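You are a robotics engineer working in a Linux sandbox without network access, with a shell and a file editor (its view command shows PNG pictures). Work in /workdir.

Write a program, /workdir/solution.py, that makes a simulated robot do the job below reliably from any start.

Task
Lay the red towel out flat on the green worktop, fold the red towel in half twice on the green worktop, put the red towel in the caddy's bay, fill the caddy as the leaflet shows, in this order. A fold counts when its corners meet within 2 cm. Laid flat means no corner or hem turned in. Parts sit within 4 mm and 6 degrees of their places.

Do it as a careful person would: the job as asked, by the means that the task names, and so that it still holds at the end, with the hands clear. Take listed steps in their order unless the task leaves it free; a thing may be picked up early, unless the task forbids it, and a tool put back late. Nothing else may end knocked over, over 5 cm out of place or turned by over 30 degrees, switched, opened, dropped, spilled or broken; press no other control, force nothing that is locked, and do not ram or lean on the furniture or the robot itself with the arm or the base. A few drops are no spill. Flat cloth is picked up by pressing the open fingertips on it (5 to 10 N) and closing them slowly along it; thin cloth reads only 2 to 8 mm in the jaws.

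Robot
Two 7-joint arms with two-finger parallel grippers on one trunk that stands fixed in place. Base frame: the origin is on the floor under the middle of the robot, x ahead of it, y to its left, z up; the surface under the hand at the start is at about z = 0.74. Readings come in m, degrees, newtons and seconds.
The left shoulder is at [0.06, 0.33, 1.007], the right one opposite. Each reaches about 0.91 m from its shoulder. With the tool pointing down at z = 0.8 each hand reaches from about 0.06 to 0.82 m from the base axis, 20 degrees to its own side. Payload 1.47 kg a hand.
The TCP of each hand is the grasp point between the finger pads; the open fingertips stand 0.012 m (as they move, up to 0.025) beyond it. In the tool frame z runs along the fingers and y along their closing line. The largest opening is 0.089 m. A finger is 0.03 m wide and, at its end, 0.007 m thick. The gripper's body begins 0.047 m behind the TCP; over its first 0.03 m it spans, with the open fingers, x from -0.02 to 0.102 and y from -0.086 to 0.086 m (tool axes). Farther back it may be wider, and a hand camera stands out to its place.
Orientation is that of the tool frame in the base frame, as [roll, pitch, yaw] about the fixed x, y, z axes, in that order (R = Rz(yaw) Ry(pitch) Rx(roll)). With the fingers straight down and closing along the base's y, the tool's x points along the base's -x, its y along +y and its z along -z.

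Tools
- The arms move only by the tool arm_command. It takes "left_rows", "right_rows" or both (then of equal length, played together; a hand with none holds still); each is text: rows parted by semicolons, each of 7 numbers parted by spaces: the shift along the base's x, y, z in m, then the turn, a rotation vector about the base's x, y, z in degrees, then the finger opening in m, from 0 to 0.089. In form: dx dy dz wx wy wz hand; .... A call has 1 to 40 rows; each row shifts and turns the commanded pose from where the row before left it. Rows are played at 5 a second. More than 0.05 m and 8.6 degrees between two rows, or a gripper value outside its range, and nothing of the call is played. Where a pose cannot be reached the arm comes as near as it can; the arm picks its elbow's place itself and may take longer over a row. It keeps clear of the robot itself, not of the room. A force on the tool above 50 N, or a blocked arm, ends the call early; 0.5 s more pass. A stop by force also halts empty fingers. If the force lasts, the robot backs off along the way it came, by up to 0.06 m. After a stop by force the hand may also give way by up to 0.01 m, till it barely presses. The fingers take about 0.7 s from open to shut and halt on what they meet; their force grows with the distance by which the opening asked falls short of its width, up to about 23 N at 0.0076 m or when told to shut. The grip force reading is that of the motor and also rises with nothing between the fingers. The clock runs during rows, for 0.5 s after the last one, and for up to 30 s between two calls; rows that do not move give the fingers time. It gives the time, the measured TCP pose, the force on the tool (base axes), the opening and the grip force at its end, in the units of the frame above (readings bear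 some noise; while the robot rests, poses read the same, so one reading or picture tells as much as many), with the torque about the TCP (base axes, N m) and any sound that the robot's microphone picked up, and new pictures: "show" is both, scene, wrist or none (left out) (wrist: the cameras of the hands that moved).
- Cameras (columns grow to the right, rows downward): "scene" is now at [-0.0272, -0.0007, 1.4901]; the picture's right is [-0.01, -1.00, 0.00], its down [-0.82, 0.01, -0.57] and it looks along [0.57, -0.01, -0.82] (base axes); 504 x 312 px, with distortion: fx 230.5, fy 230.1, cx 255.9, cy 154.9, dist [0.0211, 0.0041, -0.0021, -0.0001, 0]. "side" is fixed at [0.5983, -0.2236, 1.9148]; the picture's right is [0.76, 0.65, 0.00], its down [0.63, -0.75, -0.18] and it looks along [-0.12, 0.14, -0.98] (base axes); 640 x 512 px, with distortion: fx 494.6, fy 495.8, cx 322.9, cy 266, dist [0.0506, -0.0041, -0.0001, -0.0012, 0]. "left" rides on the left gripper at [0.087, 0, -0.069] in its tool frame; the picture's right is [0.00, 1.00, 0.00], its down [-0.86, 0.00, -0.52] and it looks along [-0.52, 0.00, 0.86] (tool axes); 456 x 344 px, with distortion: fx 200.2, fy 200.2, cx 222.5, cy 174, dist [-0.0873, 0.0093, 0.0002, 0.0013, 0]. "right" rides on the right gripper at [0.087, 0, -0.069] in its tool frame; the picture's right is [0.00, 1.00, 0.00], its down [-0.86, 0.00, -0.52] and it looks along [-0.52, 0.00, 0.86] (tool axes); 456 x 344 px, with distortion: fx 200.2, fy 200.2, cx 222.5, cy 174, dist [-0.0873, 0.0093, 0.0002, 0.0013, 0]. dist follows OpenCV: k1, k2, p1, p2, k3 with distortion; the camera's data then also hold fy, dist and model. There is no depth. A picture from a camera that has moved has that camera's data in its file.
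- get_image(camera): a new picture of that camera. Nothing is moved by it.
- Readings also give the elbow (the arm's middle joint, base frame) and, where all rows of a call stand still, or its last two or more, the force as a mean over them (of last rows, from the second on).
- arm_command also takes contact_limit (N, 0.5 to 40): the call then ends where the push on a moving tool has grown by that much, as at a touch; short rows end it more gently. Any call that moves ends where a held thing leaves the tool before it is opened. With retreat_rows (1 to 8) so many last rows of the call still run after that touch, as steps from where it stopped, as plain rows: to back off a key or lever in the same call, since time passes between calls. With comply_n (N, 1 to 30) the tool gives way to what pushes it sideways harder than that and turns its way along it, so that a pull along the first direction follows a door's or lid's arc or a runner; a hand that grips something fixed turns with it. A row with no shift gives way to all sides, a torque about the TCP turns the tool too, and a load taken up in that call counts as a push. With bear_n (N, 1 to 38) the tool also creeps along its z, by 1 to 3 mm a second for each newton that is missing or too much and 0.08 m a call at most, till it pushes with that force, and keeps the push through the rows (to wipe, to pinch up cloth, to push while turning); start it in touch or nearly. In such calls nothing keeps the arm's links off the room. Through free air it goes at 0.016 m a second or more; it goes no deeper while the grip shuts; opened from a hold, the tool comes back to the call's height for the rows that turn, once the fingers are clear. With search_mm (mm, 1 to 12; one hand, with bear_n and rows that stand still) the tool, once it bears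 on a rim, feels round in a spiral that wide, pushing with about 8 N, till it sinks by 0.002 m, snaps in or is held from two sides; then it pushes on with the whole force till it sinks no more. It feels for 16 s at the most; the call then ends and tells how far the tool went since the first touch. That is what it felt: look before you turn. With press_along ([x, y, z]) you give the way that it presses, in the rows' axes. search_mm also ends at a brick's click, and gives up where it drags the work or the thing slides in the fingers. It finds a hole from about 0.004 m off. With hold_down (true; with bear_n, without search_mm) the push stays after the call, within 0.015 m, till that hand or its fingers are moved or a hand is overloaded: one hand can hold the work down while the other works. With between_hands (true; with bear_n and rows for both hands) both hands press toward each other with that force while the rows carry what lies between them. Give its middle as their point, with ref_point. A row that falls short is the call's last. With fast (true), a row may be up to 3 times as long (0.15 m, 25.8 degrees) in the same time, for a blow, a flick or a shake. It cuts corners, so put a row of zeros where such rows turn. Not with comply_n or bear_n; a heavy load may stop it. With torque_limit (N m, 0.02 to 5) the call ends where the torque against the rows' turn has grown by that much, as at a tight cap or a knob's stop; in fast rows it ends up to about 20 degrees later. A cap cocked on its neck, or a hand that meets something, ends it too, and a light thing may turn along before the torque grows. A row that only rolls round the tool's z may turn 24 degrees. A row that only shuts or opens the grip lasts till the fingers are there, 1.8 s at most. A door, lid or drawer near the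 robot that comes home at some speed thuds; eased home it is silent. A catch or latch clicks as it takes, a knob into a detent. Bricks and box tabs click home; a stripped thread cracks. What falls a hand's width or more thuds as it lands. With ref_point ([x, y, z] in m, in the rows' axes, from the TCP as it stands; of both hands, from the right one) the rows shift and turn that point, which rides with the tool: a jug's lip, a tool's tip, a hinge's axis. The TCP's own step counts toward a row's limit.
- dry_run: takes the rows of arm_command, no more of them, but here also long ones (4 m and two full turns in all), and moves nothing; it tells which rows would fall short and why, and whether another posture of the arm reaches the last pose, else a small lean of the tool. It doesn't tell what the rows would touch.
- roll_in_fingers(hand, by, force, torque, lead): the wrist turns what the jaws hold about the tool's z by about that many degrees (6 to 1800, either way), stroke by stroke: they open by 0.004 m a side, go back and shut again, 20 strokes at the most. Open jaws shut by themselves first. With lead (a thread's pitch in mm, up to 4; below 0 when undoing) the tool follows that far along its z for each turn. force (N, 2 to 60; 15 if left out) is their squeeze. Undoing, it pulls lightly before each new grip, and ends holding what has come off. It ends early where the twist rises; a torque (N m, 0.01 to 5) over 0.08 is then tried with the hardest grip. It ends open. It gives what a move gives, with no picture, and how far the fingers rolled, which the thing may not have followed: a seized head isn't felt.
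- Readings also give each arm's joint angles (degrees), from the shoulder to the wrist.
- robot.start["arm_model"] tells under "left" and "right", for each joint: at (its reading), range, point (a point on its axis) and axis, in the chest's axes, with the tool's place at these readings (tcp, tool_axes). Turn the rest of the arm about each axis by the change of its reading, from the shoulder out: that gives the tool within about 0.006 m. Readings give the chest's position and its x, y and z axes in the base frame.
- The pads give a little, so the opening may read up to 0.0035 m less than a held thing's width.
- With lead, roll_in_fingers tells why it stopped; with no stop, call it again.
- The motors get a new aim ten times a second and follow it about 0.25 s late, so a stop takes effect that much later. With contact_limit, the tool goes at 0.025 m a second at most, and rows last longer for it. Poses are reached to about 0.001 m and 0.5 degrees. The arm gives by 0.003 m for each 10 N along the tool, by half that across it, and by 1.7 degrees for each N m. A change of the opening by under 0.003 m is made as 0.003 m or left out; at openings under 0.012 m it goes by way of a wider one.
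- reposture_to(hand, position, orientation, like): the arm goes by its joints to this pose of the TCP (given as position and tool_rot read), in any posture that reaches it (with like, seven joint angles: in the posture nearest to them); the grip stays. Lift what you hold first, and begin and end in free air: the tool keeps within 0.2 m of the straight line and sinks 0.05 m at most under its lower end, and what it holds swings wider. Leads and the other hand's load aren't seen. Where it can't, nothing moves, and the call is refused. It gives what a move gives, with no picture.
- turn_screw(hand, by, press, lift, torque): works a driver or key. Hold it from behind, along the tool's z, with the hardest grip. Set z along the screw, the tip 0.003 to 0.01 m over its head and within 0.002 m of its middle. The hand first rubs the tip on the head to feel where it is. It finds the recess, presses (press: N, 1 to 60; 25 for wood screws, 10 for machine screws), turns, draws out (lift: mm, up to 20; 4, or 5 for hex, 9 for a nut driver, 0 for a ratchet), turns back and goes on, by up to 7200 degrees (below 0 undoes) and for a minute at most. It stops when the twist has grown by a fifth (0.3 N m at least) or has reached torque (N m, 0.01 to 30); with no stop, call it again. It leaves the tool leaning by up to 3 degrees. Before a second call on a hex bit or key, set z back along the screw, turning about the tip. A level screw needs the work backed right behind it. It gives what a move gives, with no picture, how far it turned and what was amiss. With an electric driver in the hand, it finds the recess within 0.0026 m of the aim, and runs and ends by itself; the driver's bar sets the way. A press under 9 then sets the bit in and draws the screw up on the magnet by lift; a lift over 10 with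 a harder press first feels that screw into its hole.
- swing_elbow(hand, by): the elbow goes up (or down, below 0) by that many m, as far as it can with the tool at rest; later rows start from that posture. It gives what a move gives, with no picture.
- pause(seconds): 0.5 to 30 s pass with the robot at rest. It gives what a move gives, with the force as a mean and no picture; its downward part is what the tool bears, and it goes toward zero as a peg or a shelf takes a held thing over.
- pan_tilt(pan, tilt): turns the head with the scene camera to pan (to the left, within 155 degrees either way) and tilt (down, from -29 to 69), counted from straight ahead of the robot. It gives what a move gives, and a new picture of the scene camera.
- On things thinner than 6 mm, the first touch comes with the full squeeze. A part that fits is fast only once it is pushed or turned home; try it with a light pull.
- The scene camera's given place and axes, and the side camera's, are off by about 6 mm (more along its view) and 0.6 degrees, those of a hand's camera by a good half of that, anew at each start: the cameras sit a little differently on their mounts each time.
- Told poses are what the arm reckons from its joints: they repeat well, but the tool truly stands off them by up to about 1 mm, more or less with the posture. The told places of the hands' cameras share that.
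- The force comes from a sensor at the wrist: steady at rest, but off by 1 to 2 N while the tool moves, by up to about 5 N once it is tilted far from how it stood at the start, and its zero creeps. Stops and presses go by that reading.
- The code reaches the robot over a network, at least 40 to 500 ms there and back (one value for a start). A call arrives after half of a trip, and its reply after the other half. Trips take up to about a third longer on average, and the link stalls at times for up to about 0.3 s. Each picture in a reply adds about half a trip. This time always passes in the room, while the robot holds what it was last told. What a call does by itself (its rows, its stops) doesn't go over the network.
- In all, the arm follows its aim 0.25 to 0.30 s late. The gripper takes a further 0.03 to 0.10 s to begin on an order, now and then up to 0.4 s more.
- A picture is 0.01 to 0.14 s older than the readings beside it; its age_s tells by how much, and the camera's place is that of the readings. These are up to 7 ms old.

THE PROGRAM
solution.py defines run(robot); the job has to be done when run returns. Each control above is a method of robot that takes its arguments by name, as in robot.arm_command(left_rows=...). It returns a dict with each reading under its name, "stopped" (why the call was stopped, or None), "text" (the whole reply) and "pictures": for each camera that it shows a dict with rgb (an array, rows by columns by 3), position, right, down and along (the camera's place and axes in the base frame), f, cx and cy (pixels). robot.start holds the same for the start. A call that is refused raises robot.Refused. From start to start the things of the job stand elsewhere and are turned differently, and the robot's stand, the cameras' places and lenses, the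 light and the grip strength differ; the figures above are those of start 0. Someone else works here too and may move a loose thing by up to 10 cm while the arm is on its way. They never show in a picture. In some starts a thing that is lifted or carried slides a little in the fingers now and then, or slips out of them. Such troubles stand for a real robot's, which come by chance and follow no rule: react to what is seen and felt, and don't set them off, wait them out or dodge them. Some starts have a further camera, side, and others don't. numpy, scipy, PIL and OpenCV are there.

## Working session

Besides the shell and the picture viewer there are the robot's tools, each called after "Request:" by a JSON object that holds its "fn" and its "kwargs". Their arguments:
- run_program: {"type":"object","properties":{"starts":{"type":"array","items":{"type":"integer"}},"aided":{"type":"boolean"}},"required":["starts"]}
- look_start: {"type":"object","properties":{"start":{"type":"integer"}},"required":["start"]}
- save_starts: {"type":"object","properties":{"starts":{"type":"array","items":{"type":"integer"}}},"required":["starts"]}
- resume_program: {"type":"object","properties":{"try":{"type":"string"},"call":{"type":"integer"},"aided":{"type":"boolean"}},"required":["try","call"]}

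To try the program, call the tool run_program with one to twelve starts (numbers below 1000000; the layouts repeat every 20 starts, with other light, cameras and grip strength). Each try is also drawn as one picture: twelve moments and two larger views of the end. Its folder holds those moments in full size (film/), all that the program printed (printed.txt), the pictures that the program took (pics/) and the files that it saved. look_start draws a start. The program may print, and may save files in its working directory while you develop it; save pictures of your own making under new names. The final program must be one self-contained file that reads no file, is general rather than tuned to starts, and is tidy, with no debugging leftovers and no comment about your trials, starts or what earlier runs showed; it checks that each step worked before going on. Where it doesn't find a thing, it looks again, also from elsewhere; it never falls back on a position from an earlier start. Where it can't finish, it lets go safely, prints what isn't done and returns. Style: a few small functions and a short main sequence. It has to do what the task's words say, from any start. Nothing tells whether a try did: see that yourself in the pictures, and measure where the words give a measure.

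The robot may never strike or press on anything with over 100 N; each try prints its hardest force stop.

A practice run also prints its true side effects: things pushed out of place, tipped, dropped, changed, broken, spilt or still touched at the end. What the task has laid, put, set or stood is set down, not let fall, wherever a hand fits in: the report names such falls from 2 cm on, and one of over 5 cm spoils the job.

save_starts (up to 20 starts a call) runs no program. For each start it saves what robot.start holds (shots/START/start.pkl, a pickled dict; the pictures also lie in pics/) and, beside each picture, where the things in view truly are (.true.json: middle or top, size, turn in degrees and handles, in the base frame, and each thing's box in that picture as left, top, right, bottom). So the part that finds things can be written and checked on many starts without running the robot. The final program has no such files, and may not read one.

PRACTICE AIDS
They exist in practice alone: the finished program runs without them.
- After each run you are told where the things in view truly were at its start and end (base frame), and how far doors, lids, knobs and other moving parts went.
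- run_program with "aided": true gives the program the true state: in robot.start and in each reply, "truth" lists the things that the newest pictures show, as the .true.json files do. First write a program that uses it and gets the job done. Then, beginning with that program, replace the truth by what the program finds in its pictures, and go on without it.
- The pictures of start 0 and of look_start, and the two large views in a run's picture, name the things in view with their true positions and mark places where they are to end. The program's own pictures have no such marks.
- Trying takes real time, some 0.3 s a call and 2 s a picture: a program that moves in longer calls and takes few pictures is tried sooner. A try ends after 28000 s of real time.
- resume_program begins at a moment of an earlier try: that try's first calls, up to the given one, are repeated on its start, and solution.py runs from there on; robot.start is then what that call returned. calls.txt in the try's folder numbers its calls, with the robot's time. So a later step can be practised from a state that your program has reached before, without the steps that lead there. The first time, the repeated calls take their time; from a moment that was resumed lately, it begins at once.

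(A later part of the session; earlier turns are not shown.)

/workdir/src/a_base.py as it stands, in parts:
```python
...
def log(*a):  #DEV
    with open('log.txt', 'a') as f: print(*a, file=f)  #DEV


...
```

```bash
cd /workdir; sed -n 140,185p runs/073_start206/log.txt | cut -c1-230; echo; sed -n 170,200p runs/073_start212/log.txt | cut -c1-260; cat dev/mm.py
```

```text
#117 t=296.4 (1.5) R [0.439 0.165 0.772] [0 0 0] F[0.2, 0.0, 0.6] w0.0 j[ 40  44  16  88 -14  50  61] 
#118 t=297.8 (1.4) R [0.438 0.163 0.845] [0 0 0] F[0.3, 0.0, 0.1] w0.0 j[ 40  38  17  86 -12  58  60] 
#119 t=301.9 (4.1) R [ 0.396 -0.279  1.065] [ 0 12  0] F[0.2, -0.3, 0.6] w0.0889 j[ 17 -38  -6 137  -6  68  14] 
#120 look right [[445, 171, 746], [441, 177, 744], [445, 176, 743], [442, 175, 741]] 0.26
caddy match 0.7966507
#121 t=306.4 (4.5) R [0.292 0.076 0.915] [ 0 20  0] F[0.5, -0.4, 0.6] w0.0889 j[ 19  -2  48 131 -24  45  83] 
#122 look right [[445, 171, 746], [441, 177, 744], [445, 176, 743], [442, 175, 741]] 0.26
stack [152.406 221.492]
T edge 0.277 -90.8 [372.     91.917] [338.407  63.752] 84
#123 snap [[445, 171, 746], [441, 177, 744], [445, 176, 743], [442, 175, 741]] edge
#124 t=309.8 (3.4) R [0.373 0.091 0.81 ] [-1  0  0] F[0.3, -0.1, 0.8] w0.0763 j[ 19  28  37 114 -23  46  70] 
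#125 t=311.1 (1.3) R [0.371 0.092 0.769] [-1  0  0] F[0.3, -0.2, 0.5] w0.0763 j[ 22  32  33 115 -27  41  73] 
#126 t=315.6 (4.5) R [0.339 0.064 0.76 ] [93  0  0] F[0.3, -0.7, 7.8] w0.0735 j[  5  35  50 124 -42  40  -9] 
#127 t=317.0 swing right [0.19  0.058 0.222] [0.13  0.104 0.247] None
#128 t=318.3 (1.3) R [0.338 0.063 0.816] [93  0  0] F[0.2, -0.1, 0.5] w0.0756 j[ 29  17  26 125 -11  40 -30] 
#129 t=320.6 (2.3) R [ 0.359 -0.017  0.915] [90  0 20] F[0.8, -0.2, 0.7] w0.0889 j[ 23 -11  18 142  30  40 -71] 
#130 look right [[268, 147, 747], [264, 147, 743], [265, 151, 742], [266, 148, 740]] 0.26
T edge 0.275 -6.6 [333.923  65.733] [336.407  63.752] 84
#131 snap [[268, 147, 747], [264, 147, 743], [265, 151, 742], [266, 148, 740]] edge
#132 t=323.8 (3.2) R [0.334 0.067 0.81 ] [83  0  0] F[0.3, 0.1, 0.9] w0.0756 j[ 28  18  28 125 -13  40 -18] 
#133 t=325.1 (1.3) R [0.334 0.065 0.769] [84  0  0] F[0.2, -0.3, 0.9] w0.0756 j[ 30  23  25 126 -17  34 -16] 
#134 t=326.9 (1.8) R [0.337 0.064 0.76 ] [90  0  0] F[0.1, -0.3, 1.9] w0.0756 j[ 29  25  25 125 -19  33 -21] 
#135 t=328.2 (1.3) R [0.337 0.063 0.82 ] [90  0  0] F[0.0, -0.5, 0.3] w0.0756 j[ 26  16  30 125 -12  41 -26] 
#136 t=330.3 (2.1) R [ 0.356 -0.017  0.916] [90  0 20] F[0.5, -0.1, 0.5] w0.0889 j[ 20 -12  21 142  31  40 -71] 
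#137 look right [[267, 145, 747], [262, 144, 743], [263, 148, 741], [265, 145, 739]] 0.26
T edge 0.275 -5.7 [334.702  64.934] [336.407  63.752] 84
#138 snap [[267, 145, 747], [262, 144, 743], [263, 148, 741], [265, 145, 739]] edge
#139 t=333.7 (3.4) R [0.335 0.066 0.809] [84  0  0] F[0.0, 0.2, 0.6] w0.0759 j[ 26  18  30 125 -14  40 -19] 
#140 t=334.8 (1.1) R [0.335 0.064 0.769] [84  0  0] F[0.0, -0.1, 0.9] w0.0759 j[ 28  24  27 126 -19  34 -16] 
#141 t=336.6 (1.8) R [0.336 0.064 0.76 ] [90  0  0] F[0.2, -0.1, 0.8] w0.0759 j[ 27  25  27 126 -20  33 -21] 
#142 t=337.9 (1.3) R [0.337 0.064 0.821] [90  0  0] F[0.2, -0.1, 0.3] w0.0759 j[ 24  17  32 125 -13  41 -26] 
#143 t=340.0 (2.1) R [ 0.356 -0.017  0.915] [90  0 20] F[0.1, 0.2, 0.8] w0.0889 j[ 18 -12  23 142  31  40 -72] 
#144 look right [[267, 145, 747], [262, 144, 743], [263, 148, 741], [265, 145, 739]] 0.26
T edge 0.275 -5.7 [334.263  64.603] [336.407  63.752] 84
#145 snap [[267, 145, 747], [262, 144, 743], [263, 148, 741], [265, 145, 739]] edge
#146 t=343.4 (3.4) R [0.333 0.065 0.81 ] [84  0  0] F[-0.4, -0.2, 0.5] w0.0756 j[ 24  18  32 125 -16  40 -17] 
#147 t=344.7 (1.3) R [0.336 0.065 0.769] [84  0  0] F[0.2, -0.1, 0.8] w0.0756 j[ 26  24  29 126 -20  34 -14] 
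#148 t=346.5 (1.8) R [0.336 0.063 0.76 ] [90  0  0] F[0.2, -0.1, 1.3] w0.0756 j[ 25  26  29 126 -22  34 -20] 
#149 t=347.8 (1.3) R [0.336 0.063 0.82 ] [90  0  0] F[0.0, -0.2, 0.3] w0.0756 j[ 21  17  34 125 -14  41 -25] 
#150 t=350.0 (2.2) R [ 0.356 -0.017  0.916] [90  0 20] F[-0.1, -0.1, 0.6] w0.0886 j[ 16 -12  25 142  32  40 -73] 
#151 look right [[267, 144, 747], [262, 143, 743], [263, 147, 741], [264, 145, 739]] 0.26
#152 t=352.0 (2.0) L [0.38  0.363 1.121] [0 0 0] F[-0.2, 0.1, 0.0] w0.0696 j[ 31 -33 -25 118 -14  93   9] R [ 0.356 -0.017  0.915] [90  0 20] F[0.4, -0.2, 0.6] w0.0696 j[ 16 -12  25 142  32  40 -73] 
#153 t=353.4 (1.4) L [0.38  0.363 1.121] [0 0 0] F[-0.1, 0.3, -0.3] w0.0889 j[ 31 -33 -25 118 -14  93   9] 
#154 t=358.2 (4.8) R [ 0.38  -0.363  1.12 ] [0 0 0] F[0.1, 0.2, 0.5] w0.0871 j[-18 -30   9 119   4  90 -11] 

#145 t=336.7 (3.8) R [0.292 0.107 0.916] [ 0 20  0] F[-0.6, 0.8, 0.8] w0.0884 j[ 26   5  43 124 -30  49  88] 
#146 look right [[447, 198, 747], [443, 201, 744], [444, 208, 742], [441, 209, 741]] 0.26
stack [154.    221.258]
T edge 0.277 -90.0 [370.801 122.1  ] [337.292 152.   ] 83
#147 snap [[447, 198, 747], [443, 201, 744], [444, 208, 742], [441, 209, 741]] edge
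#148 t=339.8 (3.1) R [0.372 0.121 0.81 ] [0 0 0] F[0.1, 0.6, 0.4] w0.0764 j[ 24  31  35 108 -23  48  71] 
#149 t=341.1 (1.3) R [0.37  0.122 0.768] [0 0 0] F[-0.3, 0.0, 0.6] w0.0764 j[ 27  36  32 109 -26  43  73] 
#150 t=344.9 (3.8) R [0.339 0.153 0.76 ] [93  0  0] F[0.4, -0.5, 5.4] w0.0767 j[ 20  45  46 105 -42  48  -6] 
#151 t=346.2 swing right [0.206 0.114 0.182] [0.16  0.143 0.206] None
#152 t=347.5 (1.3) R [0.338 0.152 0.818] [93  0  0] F[-0.4, 0.4, 0.5] w0.0764 j[ 33  30  30 106 -20  48 -20] 
#153 t=349.6 (2.1) R [0.357 0.071 0.914] [90  0 20] F[-0.7, -0.9, 0.6] w0.0889 j[ 15   0  34 131  22  35 -57] 
#154 look right [[262, 228, 746], [261, 225, 743], [256, 226, 734], [255, 223, 732]] 0.25
T edge 0.279 0.0 [339.466 154.324] [339.292 152.   ] 83
#155 snap [[262, 228, 746], [261, 225, 743], [256, 226, 734], [255, 223, 732]] edge
#156 t=352.7 (3.1) R [0.241 0.178 0.844] [90 35  0] F[-0.5, 0.9, 0.2] w0.0497 j[ 52  25  33 114 -61  58  33]  right hand out of reach, approached as far as the arm can: row 7 (row 7: the arm would meet the other arm; short by 0.018 m and 0.
#157 t=353.5 (0.8) R [0.241 0.178 0.844] [90 35  0] F[-0.4, 0.8, 0.3] w0.0497 j[ 52  25  33 114 -61  58  33]  right hand out of reach, approached as far as the arm can: row 1 (row 1: the arm would meet the other arm; short by 0.011 m and 0.
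#158 snap [[262, 228, 746], [261, 225, 743], [256, 226, 734], [255, 223, 732]] under
#159 t=355.3 (1.8) R [0.244 0.179 0.836] [90 35  0] F[-0.8, 0.5, 0.6] w0.0497 j[ 72  22  10 115 -53  50  29]  right hand out of reach, approached as far as the arm can: row 2 (row 2: the arm would meet the other arm; short by 0.008 m and 0.
pinched [0.0497]
#160 snap [[262, 228, 746], [261, 225, 743], [256, 226, 734], [255, 223, 732]] shut
#161 t=356.9 (1.6) R [0.247 0.178 0.83 ] [90 35  0] F[-0.7, 0.8, 0.4] w0.0091 j[ 80  23   1 116 -50  47  28]  right hand out of reach, approached as far as the arm can: row 2 (row 2: the arm would meet the other arm; short by 0.007 m and 0.
#162 t=358.6 (1.7) L [0.38  0.362 1.119] [0 0 0] F[-0.1, 0.0, 0.1] w0.0699 j[  4 -30  -7 119  -4  90  -2] R [0.247 0.178 0.83 ] [90 35  0] F[-0.7, 0.9, 0.4] w0.0699 j[ 80  23   1 116 -50  47  28] 
#163 t=359.9 (1.3) L [0.38  0.363 1.12 ] [0 0 0] F[-0.2, 0.3, 0.2] w0.0889 j[  7 -30  -9 119  -4  90  -1] 
#164 t=365.3 (5.4) R [ 0.38  -0.363  1.119] [0 0 0] F[-0.7, 0.0, 0.2] w0.0879 j[ 49 -40 -35 118 -21  96  18] 
# mm.py run start cols calls : hand pictures (pNNN) and scene snaps (hNNN) in one sheet
import sys,os,pickle,cv2,numpy as np
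ims=[]; cols=int(sys.argv[1])
for spec in sys.argv[2:]:
    run,ss,cs=spec.split(':')
    for s in ss.split(','):
      for c in cs.split(','):
        d=f'runs/{int(run):03d}_start{s}/'; c=int(c)
        if os.path.exists(d+f'p{c:03d}.pkl'): im=pickle.load(open(d+f'p{c:03d}.pkl','rb'))['pic']['rgb'][30:300,60:400,::-1].copy()
        elif os.path.exists(d+f'h{c:03d}.png'): im=cv2.resize(cv2.imread(d+f'h{c:03d}.png')[50:265,120:390],(340,270),interpolation=cv2.INTER_CUBIC)
        else: im=np.zeros((270,340,3),np.uint8)
        cv2.putText(im,f'{s}:{c}',(3,14),0,0.5,(0,255,255),1); ims.append(im)
while len(ims)%cols: ims.append(ims[0]*0)
cv2.imwrite('view/a.png',np.vstack([np.hstack(ims[i:i+cols]) for i in range(0,len(ims),cols)]))
```

```bash
cd /workdir; grep -n -E 'swing|reposture|stop|clear of|blocked|sound' runs/073_start208/log.txt | cut -c1-260; cat runs/073_start208/printed.txt; ls runs/073_start208 | grep -v -E '^(p|h)[0-9]'; cat src/e_scene.py
```

```text
2:#2 t=6.6 reposture left [5.5, -42.5, 1.5, 107.0, -1.3, 95.6, 6.7] None
3:#3 t=10.3 reposture right [0.2, -43.0, -0.1, 107.2, -0.1, 95.6, 0.2] None
117:#99 t=216.6 (6.6) L [0.389 0.281 1.115] [20  0 -9] F[0.5, 0.6, -0.4] w0.0815 j[ 60 -40 -38 119 -15  90  48] stopped in row 18 (left hand): the arm was blocked (forearm on something outside); the commanded pose is now t
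119:#100 t=217.9 swing left [-0.05   0.152  0.251] [-0.081  0.071  0.277] None
121:#102 t=220.6 reposture left [5.7, -42.5, 1.4, 106.9, -1.5, 95.7, 6.4] None
154:#129 t=273.5 swing right [-0.166  0.126  0.213] [-0.007  0.077  0.287] None
164:#138 t=292.1 swing right [ 0.221 -0.086  0.179] [0.181 0.026 0.235] None
195:#158 t=327.1 (2.3) R [ 0.393 -0.438  0.86 ] [110   0   0] F[-0.1, 0.4, -1.8] w0.0468 j[  20  -16  -38  150  -15   44 -116] stopped in row 5 (right hand): the force on the tool changed by as much as was asked; the commanded pose now l
224:#178 t=369.7 (2.3) R [ 0.391 -0.366  0.86 ] [110   0   0] F[-0.2, 0.3, -1.6] w0.0468 j[  17  -18  -24  153  -11   44 -108] stopped in row 5 (right hand): the force on the tool changed by as much as was asked; the commanded pose now l
251:#197 t=408.7 (3.3) R [ 0.641 -0.655  0.917] [-170    0    0] F[-0.2, 0.0, 0.4] w0.0 j[-14  46 -26  62  19  76 132] stopped in row 7 (right hand): the held thing left the tool; the commanded pose is now the measured one
263:#205 t=426.3 swing right [-0.089 -0.072  0.275] [-0.062 -0.024  0.29 ] None
280:#219 t=460.9 (1.3) R [ 0.392 -0.297  0.84 ] [90  0  0] F[-0.3, -0.8, 0.1] w0.0371 j[ 21 -14 -16 155  -6  39 -80] stopped in row 2 (right hand): the force on the tool changed by as much as was asked; the commanded pose now l
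281:#220 t=464.4 (3.5) R [ 0.392 -0.298  0.815] [90 -1  0] F[-0.2, 0.5, 0.5] w0.0371 j[ 21  -9 -17 155  -4  34 -82] stopped in row 3 (right hand): it sank and bears again, or is held from two sides; the commanded pose is now t the right tool went since the fir
306:#238 t=504.1 (2.4) R [ 0.391 -0.231  0.814] [90  0  0] F[-0.2, -0.2, 1.5] w0.0378 j[ 23  -7  -6 154  -2  34 -72] stopped in row 5 (right hand): the force on the tool changed by as much as was asked; the commanded pose now l
The job is done.
calls.txt
film
film.png
log.txt
pics
printed.txt
solution.py


# ---------------------------------------------------------------- keeping clear, looking about

def shell(low, high):
    """Points on the faces of a box, about 2 cm apart."""
    axes = [np.linspace(a, b, int((b - a) / 0.02) + 2) for a, b in zip(low, high)]
    points = np.stack(np.meshgrid(*axes), -1).reshape(-1, 3)
    return points[(np.isclose(points, low) | np.isclose(points, high)).any(1)]


HAND_BODY = np.vstack([shell((-0.02, -0.086, -0.077), (0.102, 0.086, -0.047)),
                       shell((-0.05, -0.06, -0.15), (0.115, 0.06, -0.077))])


def hand_points(p, load=None):
    half = max(p[6] / 2, load.radius if load else 0)
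    finger = np.array([[x, half + y, z] for x in (-0.015, 0.015) for y, z in ((0.008, 0.015), (0.012, -0.015), (0.03, -0.045))])
    points = [HAND_BODY, finger, finger * [1, -1, 1]]
    if load:
        points.append(surface([(0, load.radius), (0.04, load.radius)], Place(load.grip * UP, -UP)))
    return attitude(p).apply(np.vstack(points)) + p[:3]


def clearance(scene, p, load=None, but=None):
    """The gap between the hand with its load and the walls, leaflet, caddy and condiments other than one."""
    room, points = scene.room, hand_points(p, load)
    x, y, z = points.T
    leaflet = [0.94 * (room.leaflet_foot - x) + 0.34 * (z - TABLE), y - room.leaflet_left, room.leaflet_left - LEAFLET_WIDTH - y, z - TABLE - 0.27]
    local = turned(points[:, :2] - scene.caddy[:2], -scene.caddy[2])
    caddy, stowed = [*(abs(local) - CADDY_HALF).T, z - RIM], [*(abs(local - BAY) - BAY_HALF + 0.02).T, z - RIM - 0.02]
    gaps = [y - room.right, room.left - y, room.leaflet_foot + 0.2 - x, *(np.max(sides, axis=0) for sides in (leaflet, caddy, stowed))]
    for item, place in scene.places:
        if item is not but:
            up = np.clip((points - place.foot) @ place.axis, 0, item.height - item.radius)
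            gaps.append(length(points - place.foot - np.outer(up, place.axis)) - item.radius)
    return np.min(gaps)


def wrist_allows(hand, p):
    return abs(p[3] - azimuth(hand, p)) < 168


def viewpoint(hand, xy, height, heading=0.0):
    """The pose whose camera sees this place from above, at this height over the worktop."""
    way = unit(heading)
    for lean in (20, 12, 4, -4, -12):
        back = 0.087 - 0.0015 * lean + height * np.tan(np.radians(lean - 15))
        p = pose(xy - way * back, TABLE + height - 0.095, heading, OPEN, way * lean)
        if wrist_out(hand, p) > 0.15:
            break
    return in_reach(hand, p)


def go_to_rest(arms, hands):
    arms.move({hand: [in_reach(hand, changed(arms.at(hand), z=1.1)), changed(REST[hand], z=1.15, heading=arms.at(hand)[3], lean=(0, 0))]
               for hand in hands})
    for hand in hands:
        arms.unwind(hand, REST[hand])


def travel(arms, hand, goal, over):
    """Go to a pose: up, across at no less than a height, and down; by way of the rest pose if the arm winds up."""
    def falls_short():
        start = arms.at(hand)
        return arms.move({hand: [in_reach(hand, changed(p, z=max(start[2], goal[2], over))) for p in (start, goal)] + [goal]})

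    if falls_short() or arms.twisted(hand):
        log('RECOVER', hand)  #DEV
        go_to_rest(arms, [hand])
        if falls_short():
            raise Failed(f"the {hand} hand did not get to its place")


def look_from(arms, hand, xy, height, heading=0.0, over=0.95):
    travel(arms, hand, viewpoint(hand, np.asarray(xy, float), height, heading), over)
    return arms.look(hand)


Scene = namedtuple("Scene", "room caddy places")
REST = {LEFT: pose((0.33, 0.3), 1.27, 0, OPEN, (20, 0)), RIGHT: pose((0.33, -0.33), 1.27, 0, OPEN, (20, 0))}


def park(arms, hand):
    travel(arms, hand, in_reach(hand, pose((0.38, 1.1 * SHOULDER[hand][1]), 1.12, 0, OPEN)), 0.95)


def get_ready(arms):
    """Bring both hands to rest above the worktop, cameras forward, survey it and check the cameras."""
    go_to_rest(arms, REST)
    views = {hand: arms.look(hand) for hand in REST}
    room = find_room(views.values())
    scene = Scene(room, locate_caddy(arms, room, [views[RIGHT]]), [])
    log(scene)  #DEV
    for hand in REST:
        calibrate(arms, scene, hand)
    return scene


def locate_caddy(arms, room, views=(), empty=range(4)):
    spots = [(room.front + x, room.right + y) for x, y in ((0.17, 0.45), (0.22, 0.35), (0.2, 0.55))]
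    for view in chain(views, (look_from(arms, RIGHT, spot, 0.42) for spot in spots)):
        caddy = find_caddy(view, room, empty)
        if caddy is not None:
            return caddy
    raise Failed("the caddy was not found")


def calibrate(arms, scene, hand):
    """Find where the hand's camera sits, from its fingertips against the bare worktop."""
    for x, y in ((0.2, 0.0), (0.26, 0.05), (0.23, -0.03)):
        spot = (scene.room.front + x, free_from(scene) + 0.1 + y)
        travel(arms, hand, in_reach(hand, pose(spot, 0.86, 0, OPEN)), 1.05)
        shift, contrast = camera_shift(arms.look(hand), arms.width(hand))
        log('shift', hand, shift * 1000, contrast)  #DEV
        if contrast > 0.3 and length(shift) < 0.015:
            arms.camera_shift[hand] = shift
            break
    park(arms, hand)


def free_from(scene):
    """The y from which the worktop, to the left of the caddy and the leaflet, is free for the towel."""
    return max(on_caddy(scene.caddy, box(*CADDY_HALF))[:, 1].max() + 0.04, scene.room.leaflet_left + 0.08)
```

```bash
cd /workdir; sed -n 95,125p runs/073_start208/log.txt | cut -c1-300; grep -h Scene runs/073_start208/log.txt; echo; grep -h -E 'Room' runs/073_start2*/log.txt | cut -c1-200; cat src/f_cloth.py
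```

```text
#79 t=177.7 (3.6) L [0.362 0.31  0.772] [90  0  0] F[0.6, -0.2, 0.3] w0.0023 j[ 30  -7 -28 163  -9  23 100] R [ 0.362 -0.093  0.773] [-90   0   0] F[0.4, -0.1, 0.7] w0.0023 j[ 20   7  18 147  -5  26 131] 
#80 t=179.2 (1.5) L [0.347 0.31  0.772] [90  0  0] F[0.5, 0.0, -0.1] w0.0308 j[ 29 -10 -28 166 -12  23 102] 
#81 t=181.0 (1.8) L [0.337 0.31  0.919] [90  0  0] F[0.0, 0.0, -0.4] w0.0308 j[ 27 -39 -22 157 -15  61 107] 
#82 snap [[491, -108, 741], [494, -110, 744], [496, 328, 742], [490, 328, 741]] doubled
#83 t=182.6 (1.6) R [ 0.403 -0.093  0.839] [-90   0   0] F[-0.1, 0.2, -0.2] w0.0023 j[ 18   2  17 138  -1  40 125] 
#84 t=185.3 (2.7) L [0.403 0.025 0.862] [ 90   0 -45] F[0.6, -0.5, 0.5] w0.0694 j[ 76   2 -46 142  78  40  55] 
#85 t=186.9 (1.6) L [ 0.402 -0.039  0.798] [ 90   0 -45] F[0.3, -0.1, 0.1] w0.0694 j[ 79  22 -42 134 100  46  45] 
#86 t=188.7 (1.8) L [ 0.402 -0.038  0.798] [ 90   0 -45] F[0.7, -0.4, 0.0] w0.0023 j[ 78  22 -42 134 100  47  46] 
#87 t=189.8 (1.1) R [ 0.403 -0.092  0.84 ] [-90   0   0] F[-0.3, 0.4, 0.0] w0.0257 j[ 18   2  17 138  -1  40 125] 
#88 t=191.0 (1.2) R [ 0.402 -0.143  0.87 ] [-90   0   0] F[-0.3, 0.2, 0.1] w0.0257 j[ 15  -7  14 142   2  45 117] 
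#89 t=192.8 (1.8) L [ 0.433 -0.039  0.935] [ 90   0 -45] F[0.3, -0.1, 0.2] w0.0023 j[ 80   2 -46 131  68  41  73] 
#90 t=195.7 (2.9) R [ 0.417 -0.192  0.927] [-89  -1  70] F[-0.6, 0.2, 0.1] w0.0889 j[  9   1 -22 143  68  82  35] 
#91 t=197.5 (1.8) R [ 0.415 -0.086  0.888] [-90   0  70] F[-0.3, 0.0, -0.2] w0.0889 j[ 18   6 -12 145  86  70  32] 
take1
#92 look right [[440, -123, 823], [446, -124, 825], [481, 228, 742], [475, 228, 741]] 0.27
#93 t=199.9 (2.4) R [ 0.433 -0.086  0.889] [-90   0  70] F[-0.3, 0.4, 0.0] w0.0129 j[ 18   8 -12 142  86  72  32] 
#94 t=201.1 (1.2) R [ 0.432 -0.11   0.879] [-90   0  70] F[-0.4, 0.5, 0.0] w0.0129 j[ 16  10 -14 142  83  74  30] 
#95 t=207.3 (6.2) R [ 0.432 -0.109  0.879] [-90   0  70] F[-0.1, 0.4, 0.0] w0.0027 j[ 16  10 -14 141  83  74  30] 
pinched [0.0023, 0.0027]
#96 t=208.6 (1.3) L [ 0.433 -0.039  0.934] [ 90   0 -45] F[0.6, -0.1, 0.0] w0.0304 j[ 80   3 -46 130  69  41  72] 
#97 t=210.0 (1.4) L [0.433 0.025 0.998] [ 90   0 -45] F[0.4, -0.4, 0.7] w0.0304 j[ 76 -16 -47 135  43  41  88] 
#98 look right [[442, -123, 824], [444, -124, 826], [481, 228, 742], [475, 228, 741]] 0.38
#99 t=216.6 (6.6) L [0.389 0.281 1.115] [20  0 -9] F[0.5, 0.6, -0.4] w0.0815 j[ 60 -40 -38 119 -15  90  48] stopped in row 18 (left hand): the arm was blocked (forearm on something outside); the commanded pose is now t
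RECOVER left
#100 t=217.9 swing left [-0.05   0.152  0.251] [-0.081  0.071  0.277] None
#101 t=219.2 (1.3) L [0.33  0.3   1.149] [20  0  0] F[0.3, -0.4, -0.6] w0.0885 j[ 28 -39 -13 119  -8  98  37] 
#102 t=220.6 reposture left [5.7, -42.5, 1.4, 106.9, -1.5, 95.7, 6.4] None
#103 t=222.9 (2.3) L [0.381 0.363 1.121] [0 0 0] F[0.4, 0.0, 0.3] w0.0889 j[  4 -29  -7 119  -3  90  -2] 
#104 t=227.8 (4.9) R [ 0.457 -0.222  0.935] [0 0 0] F[-0.6, 0.4, -0.7] w0.0027 j[ 20  -9  -4 132   0  57  16] 
#105 t=231.0 (3.2) L [0.369 0.068 0.945] [ 0 20  0] F[0.2, -0.3, -0.2] w0.0885 j[  9 -25  35 146   1  40  44] 
#106 look left [[516, -219, 929], [511, -212, 931], [503, 87, 742], [497, 88, 741]] 0.38
Scene(room=Room(front=np.float64(0.3280000000000002), right=np.float64(-0.7939999999999998), left=np.float64(0.5900000000000014), leaflet_foot=np.float64(0.6960000000000005), leaflet_left=np.float64(-0.28599999999999937)), caddy=array([  0.495,  -0.334, 180.051]), places=[])

Scene(room=Room(front=np.float64(0.3760000000000002), right=np.float64(-0.7339999999999998), left=np.float64(0.6380000000000015), leaflet_foot=np.float64(0.7240000000000005), leaflet_left=np.float64(-
Scene(room=Room(front=np.float64(0.3200000000000002), right=np.float64(-0.6939999999999997), left=np.float64(0.6860000000000015), leaflet_foot=np.float64(0.6760000000000005), leaflet_left=np.float64(-
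Scene(room=Room(front=np.float64(0.28000000000000014), right=np.float64(-0.6939999999999997), left=np.float64(0.6980000000000015), leaflet_foot=np.float64(0.6480000000000005), leaflet_left=np.float64(
Scene(room=Room(front=np.float64(0.27200000000000013), right=np.float64(-0.7299999999999998), left=np.float64(0.6420000000000015), leaflet_foot=np.float64(0.6400000000000005), leaflet_left=np.float64(
Scene(room=Room(front=np.float64(0.3280000000000002), right=np.float64(-0.7939999999999998), left=np.float64(0.5900000000000014), leaflet_foot=np.float64(0.6960000000000005), leaflet_left=np.float64(-
Scene(room=Room(front=np.float64(0.3200000000000002), right=np.float64(-0.7859999999999998), left=np.float64(0.5900000000000014), leaflet_foot=np.float64(0.6680000000000005), leaflet_left=np.float64(-
Scene(room=Room(front=np.float64(0.2160000000000001), right=np.float64(-0.6899999999999997), left=np.float64(0.6900000000000015), leaflet_foot=np.float64(0.5960000000000004), leaflet_left=np.float64(-
Scene(room=Room(front=np.float64(0.27200000000000013), right=np.float64(-0.6419999999999997), left=np.float64(0.7380000000000015), leaflet_foot=np.float64(0.6360000000000005), leaflet_left=np.float64(
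Scene(room=Room(front=np.float64(0.3680000000000002), right=np.float64(-0.7339999999999998), left=np.float64(0.6380000000000015), leaflet_foot=np.float64(0.7510000000000006), leaflet_left=np.float64(-
Scene(room=Room(front=np.float64(0.22400000000000012), right=np.float64(-0.7299999999999998), left=np.float64(0.6380000000000015), leaflet_foot=np.float64(0.5880000000000004), leaflet_left=np.float64(
Scene(room=Room(front=np.float64(0.3760000000000002), right=np.float64(-0.7899999999999998), left=np.float64(0.5900000000000014), leaflet_foot=np.float64(0.7360000000000005), leaflet_left=np.float64(-
Scene(room=Room(front=np.float64(0.27200000000000013), right=np.float64(-0.7899999999999998), left=np.float64(0.5940000000000014), leaflet_foot=np.float64(0.6400000000000005), leaflet_left=np.float64(


# ---------------------------------------------------------------- seeing the towel

TOWEL_LENGTH, TOWEL_WIDTH, STRIPE_PITCH = 0.45, 0.30, 0.05
Tip = namedtuple("Tip", "xy inward angle blunt bent askew")


class Cloth:
    """The towel's outline on the worktop, as a view shows it, with a point each millimetre."""

    def __init__(self, view, scene):
        room = scene.room
        self.plan = plan = Plan(view, (room.front - 0.06, free_from(scene) - 0.2), (room.front + 0.57, room.left), TABLE + 0.002)
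        off_caddy = (abs(turned(plan.xy - scene.caddy[:2], -scene.caddy[2])) > CADDY_HALF + 0.012).any(-1)
        off_leaflet = (plan.xy[..., 0] < room.leaflet_foot - 0.015) | (plan.xy[..., 1] > room.leaflet_left + 0.03)
        cover = np.exp(plan.light - worktop_nearby(plan, plan.light)) * (plan.red + 1.5 * plan.blue)
        red = ((cover > 0.37) | (plan.red > 0.6)) & ndimage.binary_dilation(plan.red > 0.6, iterations=13)
        red &= off_caddy & off_leaflet & (plan.xy[..., 0] > room.front + 0.004)
        patches = blobs(ndimage.binary_opening(ndimage.binary_closing(red, iterations=2), iterations=2), 1500)
        if not patches:
            raise Failed("the towel was not found")
        self.mask = ndimage.binary_fill_holes(patches[0])
        self.middle, self.area = plan.xy[self.mask].mean(0), self.mask.sum() * plan.step ** 2
        cells = max(cv2.findContours(np.uint8(self.mask), cv2.RETR_EXTERNAL, cv2.CHAIN_APPROX_NONE)[0], key=len)[:, 0, ::-1]
        self.edge = evenly(ndimage.gaussian_filter1d(plan.low + cells * plan.step, 1.5, axis=0, mode="wrap"))
        self.visible = plan.sample(ndimage.binary_erosion(plan.seen, iterations=5) * 1.0, self.edge) > 0.5

    def tips(self):
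        """The pointed places of the outline."""
        before, after = (np.roll(self.edge, k, axis=0) - self.edge for k in (25, -25))
        opening = (bearing(before.T) - bearing(after.T)) % 360
        sharpest = (opening == ndimage.minimum_filter1d(opening, 45, mode="wrap")) & (opening < 140)
        in_view = ndimage.minimum_filter1d(self.visible, 51, mode="wrap")
        return [self.tip_at(index) for index in np.flatnonzero(sharpest & in_view)]

    def tip_at(self, index):
        sides = [self.edge.take(index + way * np.arange(8, 45), axis=0, mode="wrap") for way in (-1, 1)]
        middles = [side.mean(0) for side in sides]
        ways = [np.linalg.svd(side - m)[2][0] for side, m in zip(sides, middles)]
        ways = [way * np.sign(way @ (m - self.edge[index])) for way, m in zip(ways, middles)]
        bent = max(np.std((side - m) @ turned(way, 90)) for side, m, way in zip(sides, middles, ways))
        meeting = middles[0] + ways[0] * np.linalg.lstsq(np.array([ways[0], -ways[1]]).T, middles[1] - middles[0], rcond=None)[0][0]
        near = self.edge.take(index + np.arange(-20, 21), axis=0, mode="wrap")
        angle = (bearing(ways[0]) - bearing(ways[1])) % 360
        inward = bearing(ways[1]) + angle / 2
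        xy = near[(near @ unit(inward)).argmin()]
        return Tip(xy, inward, angle, length(near - meeting).min(), bent, self.askew(xy + 0.04 * unit(inward), inward + 45))

    def askew(self, xy, heading):
        """How little the stripes round a place run along and across a heading, from 0 to 2."""
        near = ndimage.binary_erosion(self.mask & self.plan.seen, iterations=4) & (length(self.plan.xy - xy) < 0.045)
        along, across = np.gradient(self.plan.red)
        slope = (along + 1j * across)[near] * np.exp(-1j * np.radians(heading))
        return 1 - np.sum(abs(slope) ** 2 * np.cos(4 * np.angle(slope))) / (np.sum(abs(slope) ** 2) + 1e-9)

    def frame(self, heading):
        """The bearing, near this one, of a side of the rectangle round the outline, and the outline along and across it."""
        heading += wrap(cv2.minAreaRect(np.float32(self.edge * 1000))[2] - heading, 90)
        return heading, turned(self.edge - self.middle, -heading)

    def lengthwise(self):
        """The bearing, from 0 to 180, of the outline's longer sides."""
        heading, local = self.frame(0)
        return (heading + 90 * np.ptp(local, axis=0).argmax()) % 180

    def thread(self, heading):
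        """A map of the distance along the weave in about this direction, read from the stripes that cross it."""
        plain = (self.plan.xy - self.middle) @ unit(heading)
        inner = ndimage.binary_erosion(self.mask, iterations=3) & self.plan.seen
        wave = np.where(inner, self.plan.red - self.plan.red[inner].mean(), 0) * np.exp(-2j * np.pi * plain / STRIPE_PITCH)
        wave = ndimage.gaussian_filter(wave, 22)
        usual = wave[inner].mean()
        return plain + (np.angle(usual) + np.angle(wave / usual)) * STRIPE_PITCH / (2 * np.pi)

    def sides(self, heading):
        """For the outline's two sides that face against and along a heading: their points and their places on the weave."""
        heading, local = self.frame(heading)
        low, high = local.min(0), local.max(0)
        between = (local[:, 1] > low[1] + 0.035) & (local[:, 1] < high[1] - 0.035)
        sides = [self.edge[between & (way * local[:, 0] > 0)] for way in (-1, 1)]
        thread = self.thread(heading)
        return sides, [self.plan.sample(thread, side) for side in sides], thread

    def is_open(self):
        return self.area > 0.86 * TOWEL_LENGTH * TOWEL_WIDTH

    def turned_in(self, allowed):
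        """Where the outline falls most short of a rectangle of the weave that has the towel's size; None if it lies flat."""
        heading = self.lengthwise()
        (_, ends, along), (_, hems, across) = self.sides(heading), self.sides(heading + 90)
        low = np.array([np.percentile(places[0], 25) for places in (ends, hems)])
        high = np.array([np.percentile(places[1], 75) for places in (ends, hems)])
        full = outline((low + high) / 2 + box(*(high - low) / 2), 100)
        shown = np.stack([self.plan.sample(thread, self.edge) for thread in (along, across)], -1)
        gaps = np.nan_to_num(length(full[:, None] - shown), nan=1)
        worst = gaps[gaps.min(1).argmax()]
        log('flat', round(worst.min() * 1000, 1), high - low)  #DEV
        if worst.min() > allowed or (high - low < [TOWEL_LENGTH - 0.017, TOWEL_WIDTH - 0.017]).any() or not self.visible.all():
            return self.edge[worst.argmin()]
        return None

    def skew(self):
        """How much farther to the left the far corners of the towel's ends lie than their near ones."""
        ends = [turned(end - self.middle, -self.lengthwise()) for end in self.sides(90)[0]]
        return -TOWEL_WIDTH * np.mean([np.polyfit(end[:, 1], end[:, 0], 1)[0] for end in ends])

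    def halving_line(self, heading, inset):
        """The ends, so far inside the outline, of the thread in about this direction that halves the cloth."""
        _, ends, thread = self.sides(heading + 90)
        half = np.mean([np.median(end) for end in ends])
        heading = self.frame(heading)[0]
        inside = [side + way * inset * unit(heading) for side, way in zip(self.sides(heading)[0], (1, -1))]
        return np.array([side[np.argsort(abs(self.plan.sample(thread, side) - half))[:15]].mean(0) for side in inside])

    def margins(self):
        """The places on the weave of the near side and of the right end."""
        return np.array([np.median(self.sides(heading)[1][0]) for heading in (0, 90)])

    def far_left(self, heading):
        """The corner between the outline's far side, which has about this bearing, and its left end, and that side's bearing."""
        tip = self.edge[(self.edge @ unit(heading - 35)).argmax()]
        for reach in (0.03, 0.012, 0.006):
            across, along = turned(self.edge - tip, -heading - 90).T
            side, end = (abs(across) < reach) & (abs(along - 0.085) < 0.07), (abs(along) < reach) & (abs(across - 0.05) < 0.035)
            if min(side.sum(), end.sum()) < 30:
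                raise Failed("the towel's end is out of shape")
            slope, offset = np.polyfit(along[side], across[side], 1)
            tip, heading = tip + turned([offset, np.median(along[end])], heading + 90), heading - np.degrees(slope)
        return tip, heading

    def drift(self, view, xy):
        """How far a closer view shows the cloth round a place from where this one does; NaN if it is not there."""
        close = Plan(view, xy - 0.08, xy + 0.08, self.plan.z, 0.002)

        def likeness(shift):
            both = np.array([close.red, self.plan.sample(self.plan.red, close.xy - shift)]).reshape(2, -1)
            return np.corrcoef(both[:, np.isfinite(both).all(0)])[0, 1]

        shift = climb(likeness, np.zeros(2), 0.003)
        log('drift', shift * 1000, round(likeness(shift), 2))  #DEV
        return shift if likeness(shift) > 0.7 else np.full(2, np.nan)


def overhang(view, corner, heading, margins):
    """How far a top layer with these margins reaches beyond the sides that leave a corner along and across a heading."""
    plan = Plan(view, corner - 0.2, corner + 0.2, TABLE + 0.006)
    local = turned(plan.xy - corner, -heading)
    window = plan.seen & (abs(local - [0.065, 0.125]) < 0.05).all(-1) & (plan.red > 0.1)
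    if window.sum() < 2000:
        raise Failed("the fold did not come to lie on the towel")
    pale = np.maximum(np.median(plan.red[window]) - plan.red[window], 0)
    wave = -pale @ np.exp(-2j * np.pi * local[window] / STRIPE_PITCH)
    return wrap(np.angle(wave) * STRIPE_PITCH / (2 * np.pi) - margins, STRIPE_PITCH)


def evenly(loop):
    """A closed line with its points a millimetre apart."""
    loop = np.vstack([loop, loop[:1]])
    along = np.append(0, np.cumsum(length(np.diff(loop, axis=0))))
    return np.stack([np.interp(np.arange(0, along[-1], 0.001), along, values) for values in loop.T], -1)
```

```bash
cd /workdir; cat > dev/t60.py <<'E'
# t60.py runs : elbow excursions toward the walls
import sys,re,glob,numpy as np
from scipy.spatial.transform import Rotation as R
for run in sys.argv[1:]:
  for d in sorted(glob.glob(f'runs/{int(run):03d}_start*')):
    out=[]; last=''
    try: L=open(d+'/log.txt').read().split('\n')
    except: continue
    for l in L:
        if l and not l.startswith('#'): last=l.split()[0]
        for m in re.finditer(r'([LR]) \[([^\]]*)\] \[([^\]]*)\] F\[[^\]]*\] w[\d.]+ j\[([^\]]*)\]',l):
            j=np.array(m[4].split(),float); s=-1 if m[1]=='L' else 1
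            e=R.from_euler('ZYZ',[s*j[0],j[1],s*j[2]],degrees=True).apply([0.0525,0,0.293])
            o=-s*e[1]
            if o>(0.125 if m[1]=='L' else 0.17): out.append(f"{l.split()[0]}{m[1]}{o*1000:.0f}({last[:6]})")
    print(d[5:],*out)
E
python3 dev/t60.py 73 66 65 | cut -c1-250
```

```text
073_start201
073_start202
073_start203 #116R179(pinche)
073_start206
073_start208 #99L152(pinche)
073_start210 #84L157(draw)
073_start211
073_start212 #41L184(draw)
073_start213
073_start214 #110R175(pinche) #116R179(pinche)
073_start215
073_start218 #79L148(pinche)
066_start186
066_start187
066_start188 #97L144(pinche)
066_start189 #92L141(draw) #100L153(draw)
066_start190
066_start191 #80L158(draw)
066_start192 #42L168(draw)
066_start193
066_start194
066_start195
066_start196
066_start197
065_start173
065_start174
065_start175
065_start176 #80L147(pinche)
065_start177
065_start178 #170L153(pinche)
065_start179
065_start181
065_start182
065_start183
065_start184
065_start185
```

```bash
cd /workdir; python3 dev/mm.py 4 73:206:122,130,137,144 73:214:118,119,120,121 >/dev/null; grep -n snap runs/073_start214/log.txt | tail -8 | cut -c1-150;  grep -n snap runs/073_start218/log.txt | tail -8 | cut -c1-150
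```

```text
105:#87 snap [[413, 183, 743], [407, 180, 741], [413, 180, 744], [407, 186, 744]] released
116:#95 snap [[413, 183, 743], [407, 180, 741], [414, 179, 746], [408, 186, 744]] edge
125:#103 snap [[203, 149, 736], [207, 144, 735], [205, 150, 744], [199, 145, 742]] edge
129:#107 snap [[209, 150, 729], [212, 144, 729], [205, 151, 744], [199, 145, 742]] under
132:#109 snap [[204, 146, 750], [214, 141, 741], [201, 149, 771], [197, 143, 773]] shut
134:#111 snap [[492, -183, 1010], [502, -189, 1000], [495, -178, 1033], [490, -183, 1037]] hanging
137:#114 snap [[311, -142, 764], [320, -149, 751], [314, -139, 785], [309, -144, 787]] in bay
140:#117 snap [[292, -136, 748], [296, -140, 747], [298, -134, 751], [293, -136, 750]] opened
111:#92 snap [[448, 60, 743], [443, 57, 741], [446, 54, 745], [437, 57, 744]] released
122:#100 snap [[447, 60, 743], [443, 57, 741], [450, 54, 744], [441, 57, 744]] edge
130:#107 snap [[254, 47, 733], [257, 44, 733], [258, 49, 742], [256, 41, 740]] edge
134:#111 snap [[259, 48, 728], [263, 44, 727], [258, 49, 742], [256, 42, 739]] under
137:#113 snap [[251, 43, 756], [263, 32, 742], [262, 48, 779], [258, 42, 776]] shut
139:#115 snap [[559, -448, 1016], [554, -463, 1004], [564, -463, 1039], [557, -456, 1036]] hanging
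141:#117 snap [[572, -264, 770], [565, -276, 755], [575, -280, 791], [570, -275, 789]] in bay
144:#120 snap [[581, -239, 748], [577, -237, 747], [577, -245, 752], [575, -244, 751]] opened
```

View /workdir/view/a.png

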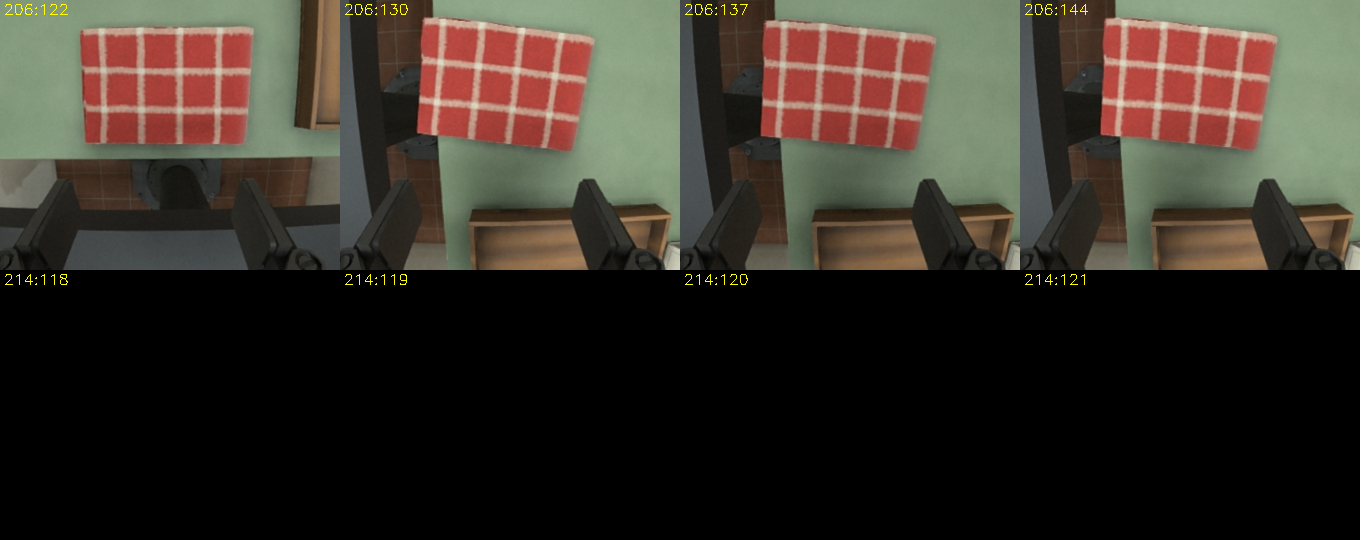

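```bash
cd /workdir; sed -n 114,142p runs/073_start214/log.txt | cut -c1-220; sed -n 76,84p runs/073_start218/log.txt | cut -c1-260; grep -n -B3 -A3 RECOVER runs/073_start218/log.txt | cut -c1-260
```

```text
stack [153.547 224.966]
T edge 0.227 -89.6 [342.59   97.177] [289.137  80.419] 85
#95 snap [[413, 183, 743], [407, 180, 741], [414, 179, 746], [408, 186, 744]] edge
#96 t=207.4 (3.0) R [0.343 0.097 0.809] [0 0 0] F[-0.2, 0.3, 0.1] w0.0759 j[ 19  26  40 118 -24  44  73] 
#97 t=208.7 (1.3) R [0.343 0.098 0.769] [0 0 0] F[-0.4, 0.5, 0.3] w0.0759 j[ 22  31  36 118 -28  40  76] 
#98 t=212.5 (3.8) R [0.289 0.081 0.76 ] [93  0  0] F[0.7, 0.8, 4.3] w0.077 j[  9  34  52 126 -44  40  -1] 
#99 t=213.8 swing right [0.181 0.07  0.226] [0.123 0.106 0.249] None
#100 t=215.5 (1.7) R [0.289 0.079 0.817] [93  0  0] F[-0.2, 0.3, 0.1] w0.0762 j[ 28  15  33 128 -13  40 -22] 
#101 t=217.6 (2.1) R [ 0.309 -0.     0.915] [90  0 20] F[-0.5, -0.2, 0.0] w0.0888 j[ 26 -17  23 146  33  39 -66] 
#102 look right [[203, 149, 736], [207, 144, 735], [205, 150, 744], [199, 145, 742]] 0.26
T edge 0.228 1.5 [287.2    80.455] [290.137  80.419] 85
#103 snap [[203, 149, 736], [207, 144, 735], [205, 150, 744], [199, 145, 742]] edge
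#104 t=220.5 (2.9) R [0.184 0.106 0.804] [90 35  0] F[-0.8, 0.5, 0.6] w0.05 j[-28 -33 115 136 -12  30  10] 
#105 t=222.2 swing right [-0.133  0.126  0.235] [-0.019  0.125  0.269] None
#106 t=224.1 (1.9) R [0.224 0.106 0.751] [90 35  0] F[-0.7, 0.4, 0.7] w0.05 j[-72 -26 151 131 -50  30  38] 
#107 snap [[209, 150, 729], [212, 144, 729], [205, 151, 744], [199, 145, 742]] under
#108 t=226.2 (2.1) R [0.214 0.106 0.766] [90 35  0] F[0.1, 0.5, 2.7] w0.0137 j[-70 -23 151 132 -49  32  36] 
pinched [0.0137]
#109 snap [[204, 146, 750], [214, 141, 741], [201, 149, 771], [197, 143, 773]] shut
#110 t=233.0 (6.8) R [ 0.495 -0.224  1.026] [78 34 -7] F[-0.6, 0.7, 0.2] w0.0137 j[-99  42 131 139 -66  61 -14] 
#111 snap [[492, -183, 1010], [502, -189, 1000], [495, -178, 1033], [490, -183, 1037]] hanging
#112 t=234.8 swing right [ 0.013 -0.173  0.242] [-0.068 -0.039  0.287] None
#113 t=240.0 (5.2) R [ 0.316 -0.183  0.777] [78 25 -5] F[-0.1, 0.2, 1.7] w0.0137 j[-120   12  149  168  -84   22   31] 
#114 snap [[311, -142, 764], [320, -149, 751], [314, -139, 785], [309, -144, 787]] in bay
#115 t=246.1 (6.1) R [ 0.316 -0.183  0.777] [78 25 -5] F[-0.5, 0.5, 0.5] w0.0196 j[-120   12  149  168  -84   22   31] 
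#116 t=248.9 (2.8) R [ 0.315 -0.183  0.88 ] [78 24 -5] F[-0.4, 0.6, 0.3] w0.0196 j[-110   46  148  169  -58   53    4] 
#117 snap [[292, -136, 748], [296, -140, 747], [298, -134, 751], [293, -136, 750]] opened
#118 t=252.9 (4.0) R [ 0.373 -0.22   0.985] [ 0 12  0] F[-0.5, 0.7, 0.3] w0.0888 j[-123   43  151  148  -29   64   45] 
RECOVER right
#62 snap [[441, 324, 744], [437, 322, 741], [435, -116, 743], [439, -112, 743]] doubled
#63 t=147.2 (1.5) R [ 0.347 -0.097  0.84 ] [-90   0   0] F[-0.2, 0.1, 0.0] w0.0024 j[  8  -8  31 148   6  39 124] 
#64 t=149.9 (2.7) L [0.349 0.02  0.861] [ 90   0 -45] F[0.1, -0.6, 0.2] w0.0704 j[ 68  -7 -31 151  82  32  54] 
#65 t=151.6 (1.7) L [ 0.346 -0.044  0.797] [ 90   0 -45] F[0.3, -0.4, 0.1] w0.0704 j[ 74  14 -30 141 105  37  41] 
#66 t=153.3 (1.7) L [ 0.348 -0.043  0.798] [ 90   0 -45] F[0.2, -0.3, -0.2] w0.0024 j[ 74  14 -30 141 105  37  41] 
#67 t=154.4 (1.1) R [ 0.347 -0.096  0.84 ] [-90   0   0] F[-0.1, 0.1, 0.3] w0.0244 j[  8  -8  31 148   6  39 124] 
#68 t=155.6 (1.2) R [ 0.347 -0.147  0.87 ] [-90   0   0] F[-0.3, 0.0, 0.1] w0.0244 j[  5 -18  28 151  12  47 114] 
#69 t=158.2 (2.6) L [ 0.377 -0.044  0.934] [ 90   0 -45] F[0.4, -0.5, -0.5] w0.0024 j[ 72  -7 -30 140  67  32  76] 
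#70 t=161.0 (2.8) R [ 0.362 -0.196  0.927] [-90   0  70] F[2.8, -1.1, 0.0] w0.0883 j[  9 -10 -25 154  64  80  35] 
93-#77 t=175.6 (1.4) L [0.377 0.021 0.999] [ 90   0 -45] F[0.4, -0.7, -0.1] w0.03 j[ 63 -24 -29 144  44  38  92] 
94-#78 look right [[423, 227, 744], [419, 225, 741], [386, -135, 826], [387, -129, 824]] 0.36
95-#79 t=181.5 (5.9) L [0.379 0.341 1.117] [ 3  0 -1] F[-0.1, -0.4, -0.1] w0.0883 j[ 54 -41 -36 119 -22  96  26] stopped in row 21 (left hand): the arm was blocked (forearm on something outside); the commanded pose is now t
96:RECOVER left
97-#80 t=182.8 swing left [-0.069  0.147  0.25 ] [-0.095  0.062  0.275] None
98-#81 t=184.2 (1.4) L [0.33 0.3  1.15] [3 0 0] F[-0.2, -0.6, 0.2] w0.0883 j[ 25 -38 -11 119  -7  98  19] 
99-#82 t=185.5 reposture left [5.9, -42.4, 1.4, 106.8, -1.6, 95.7, 6.5] None
```

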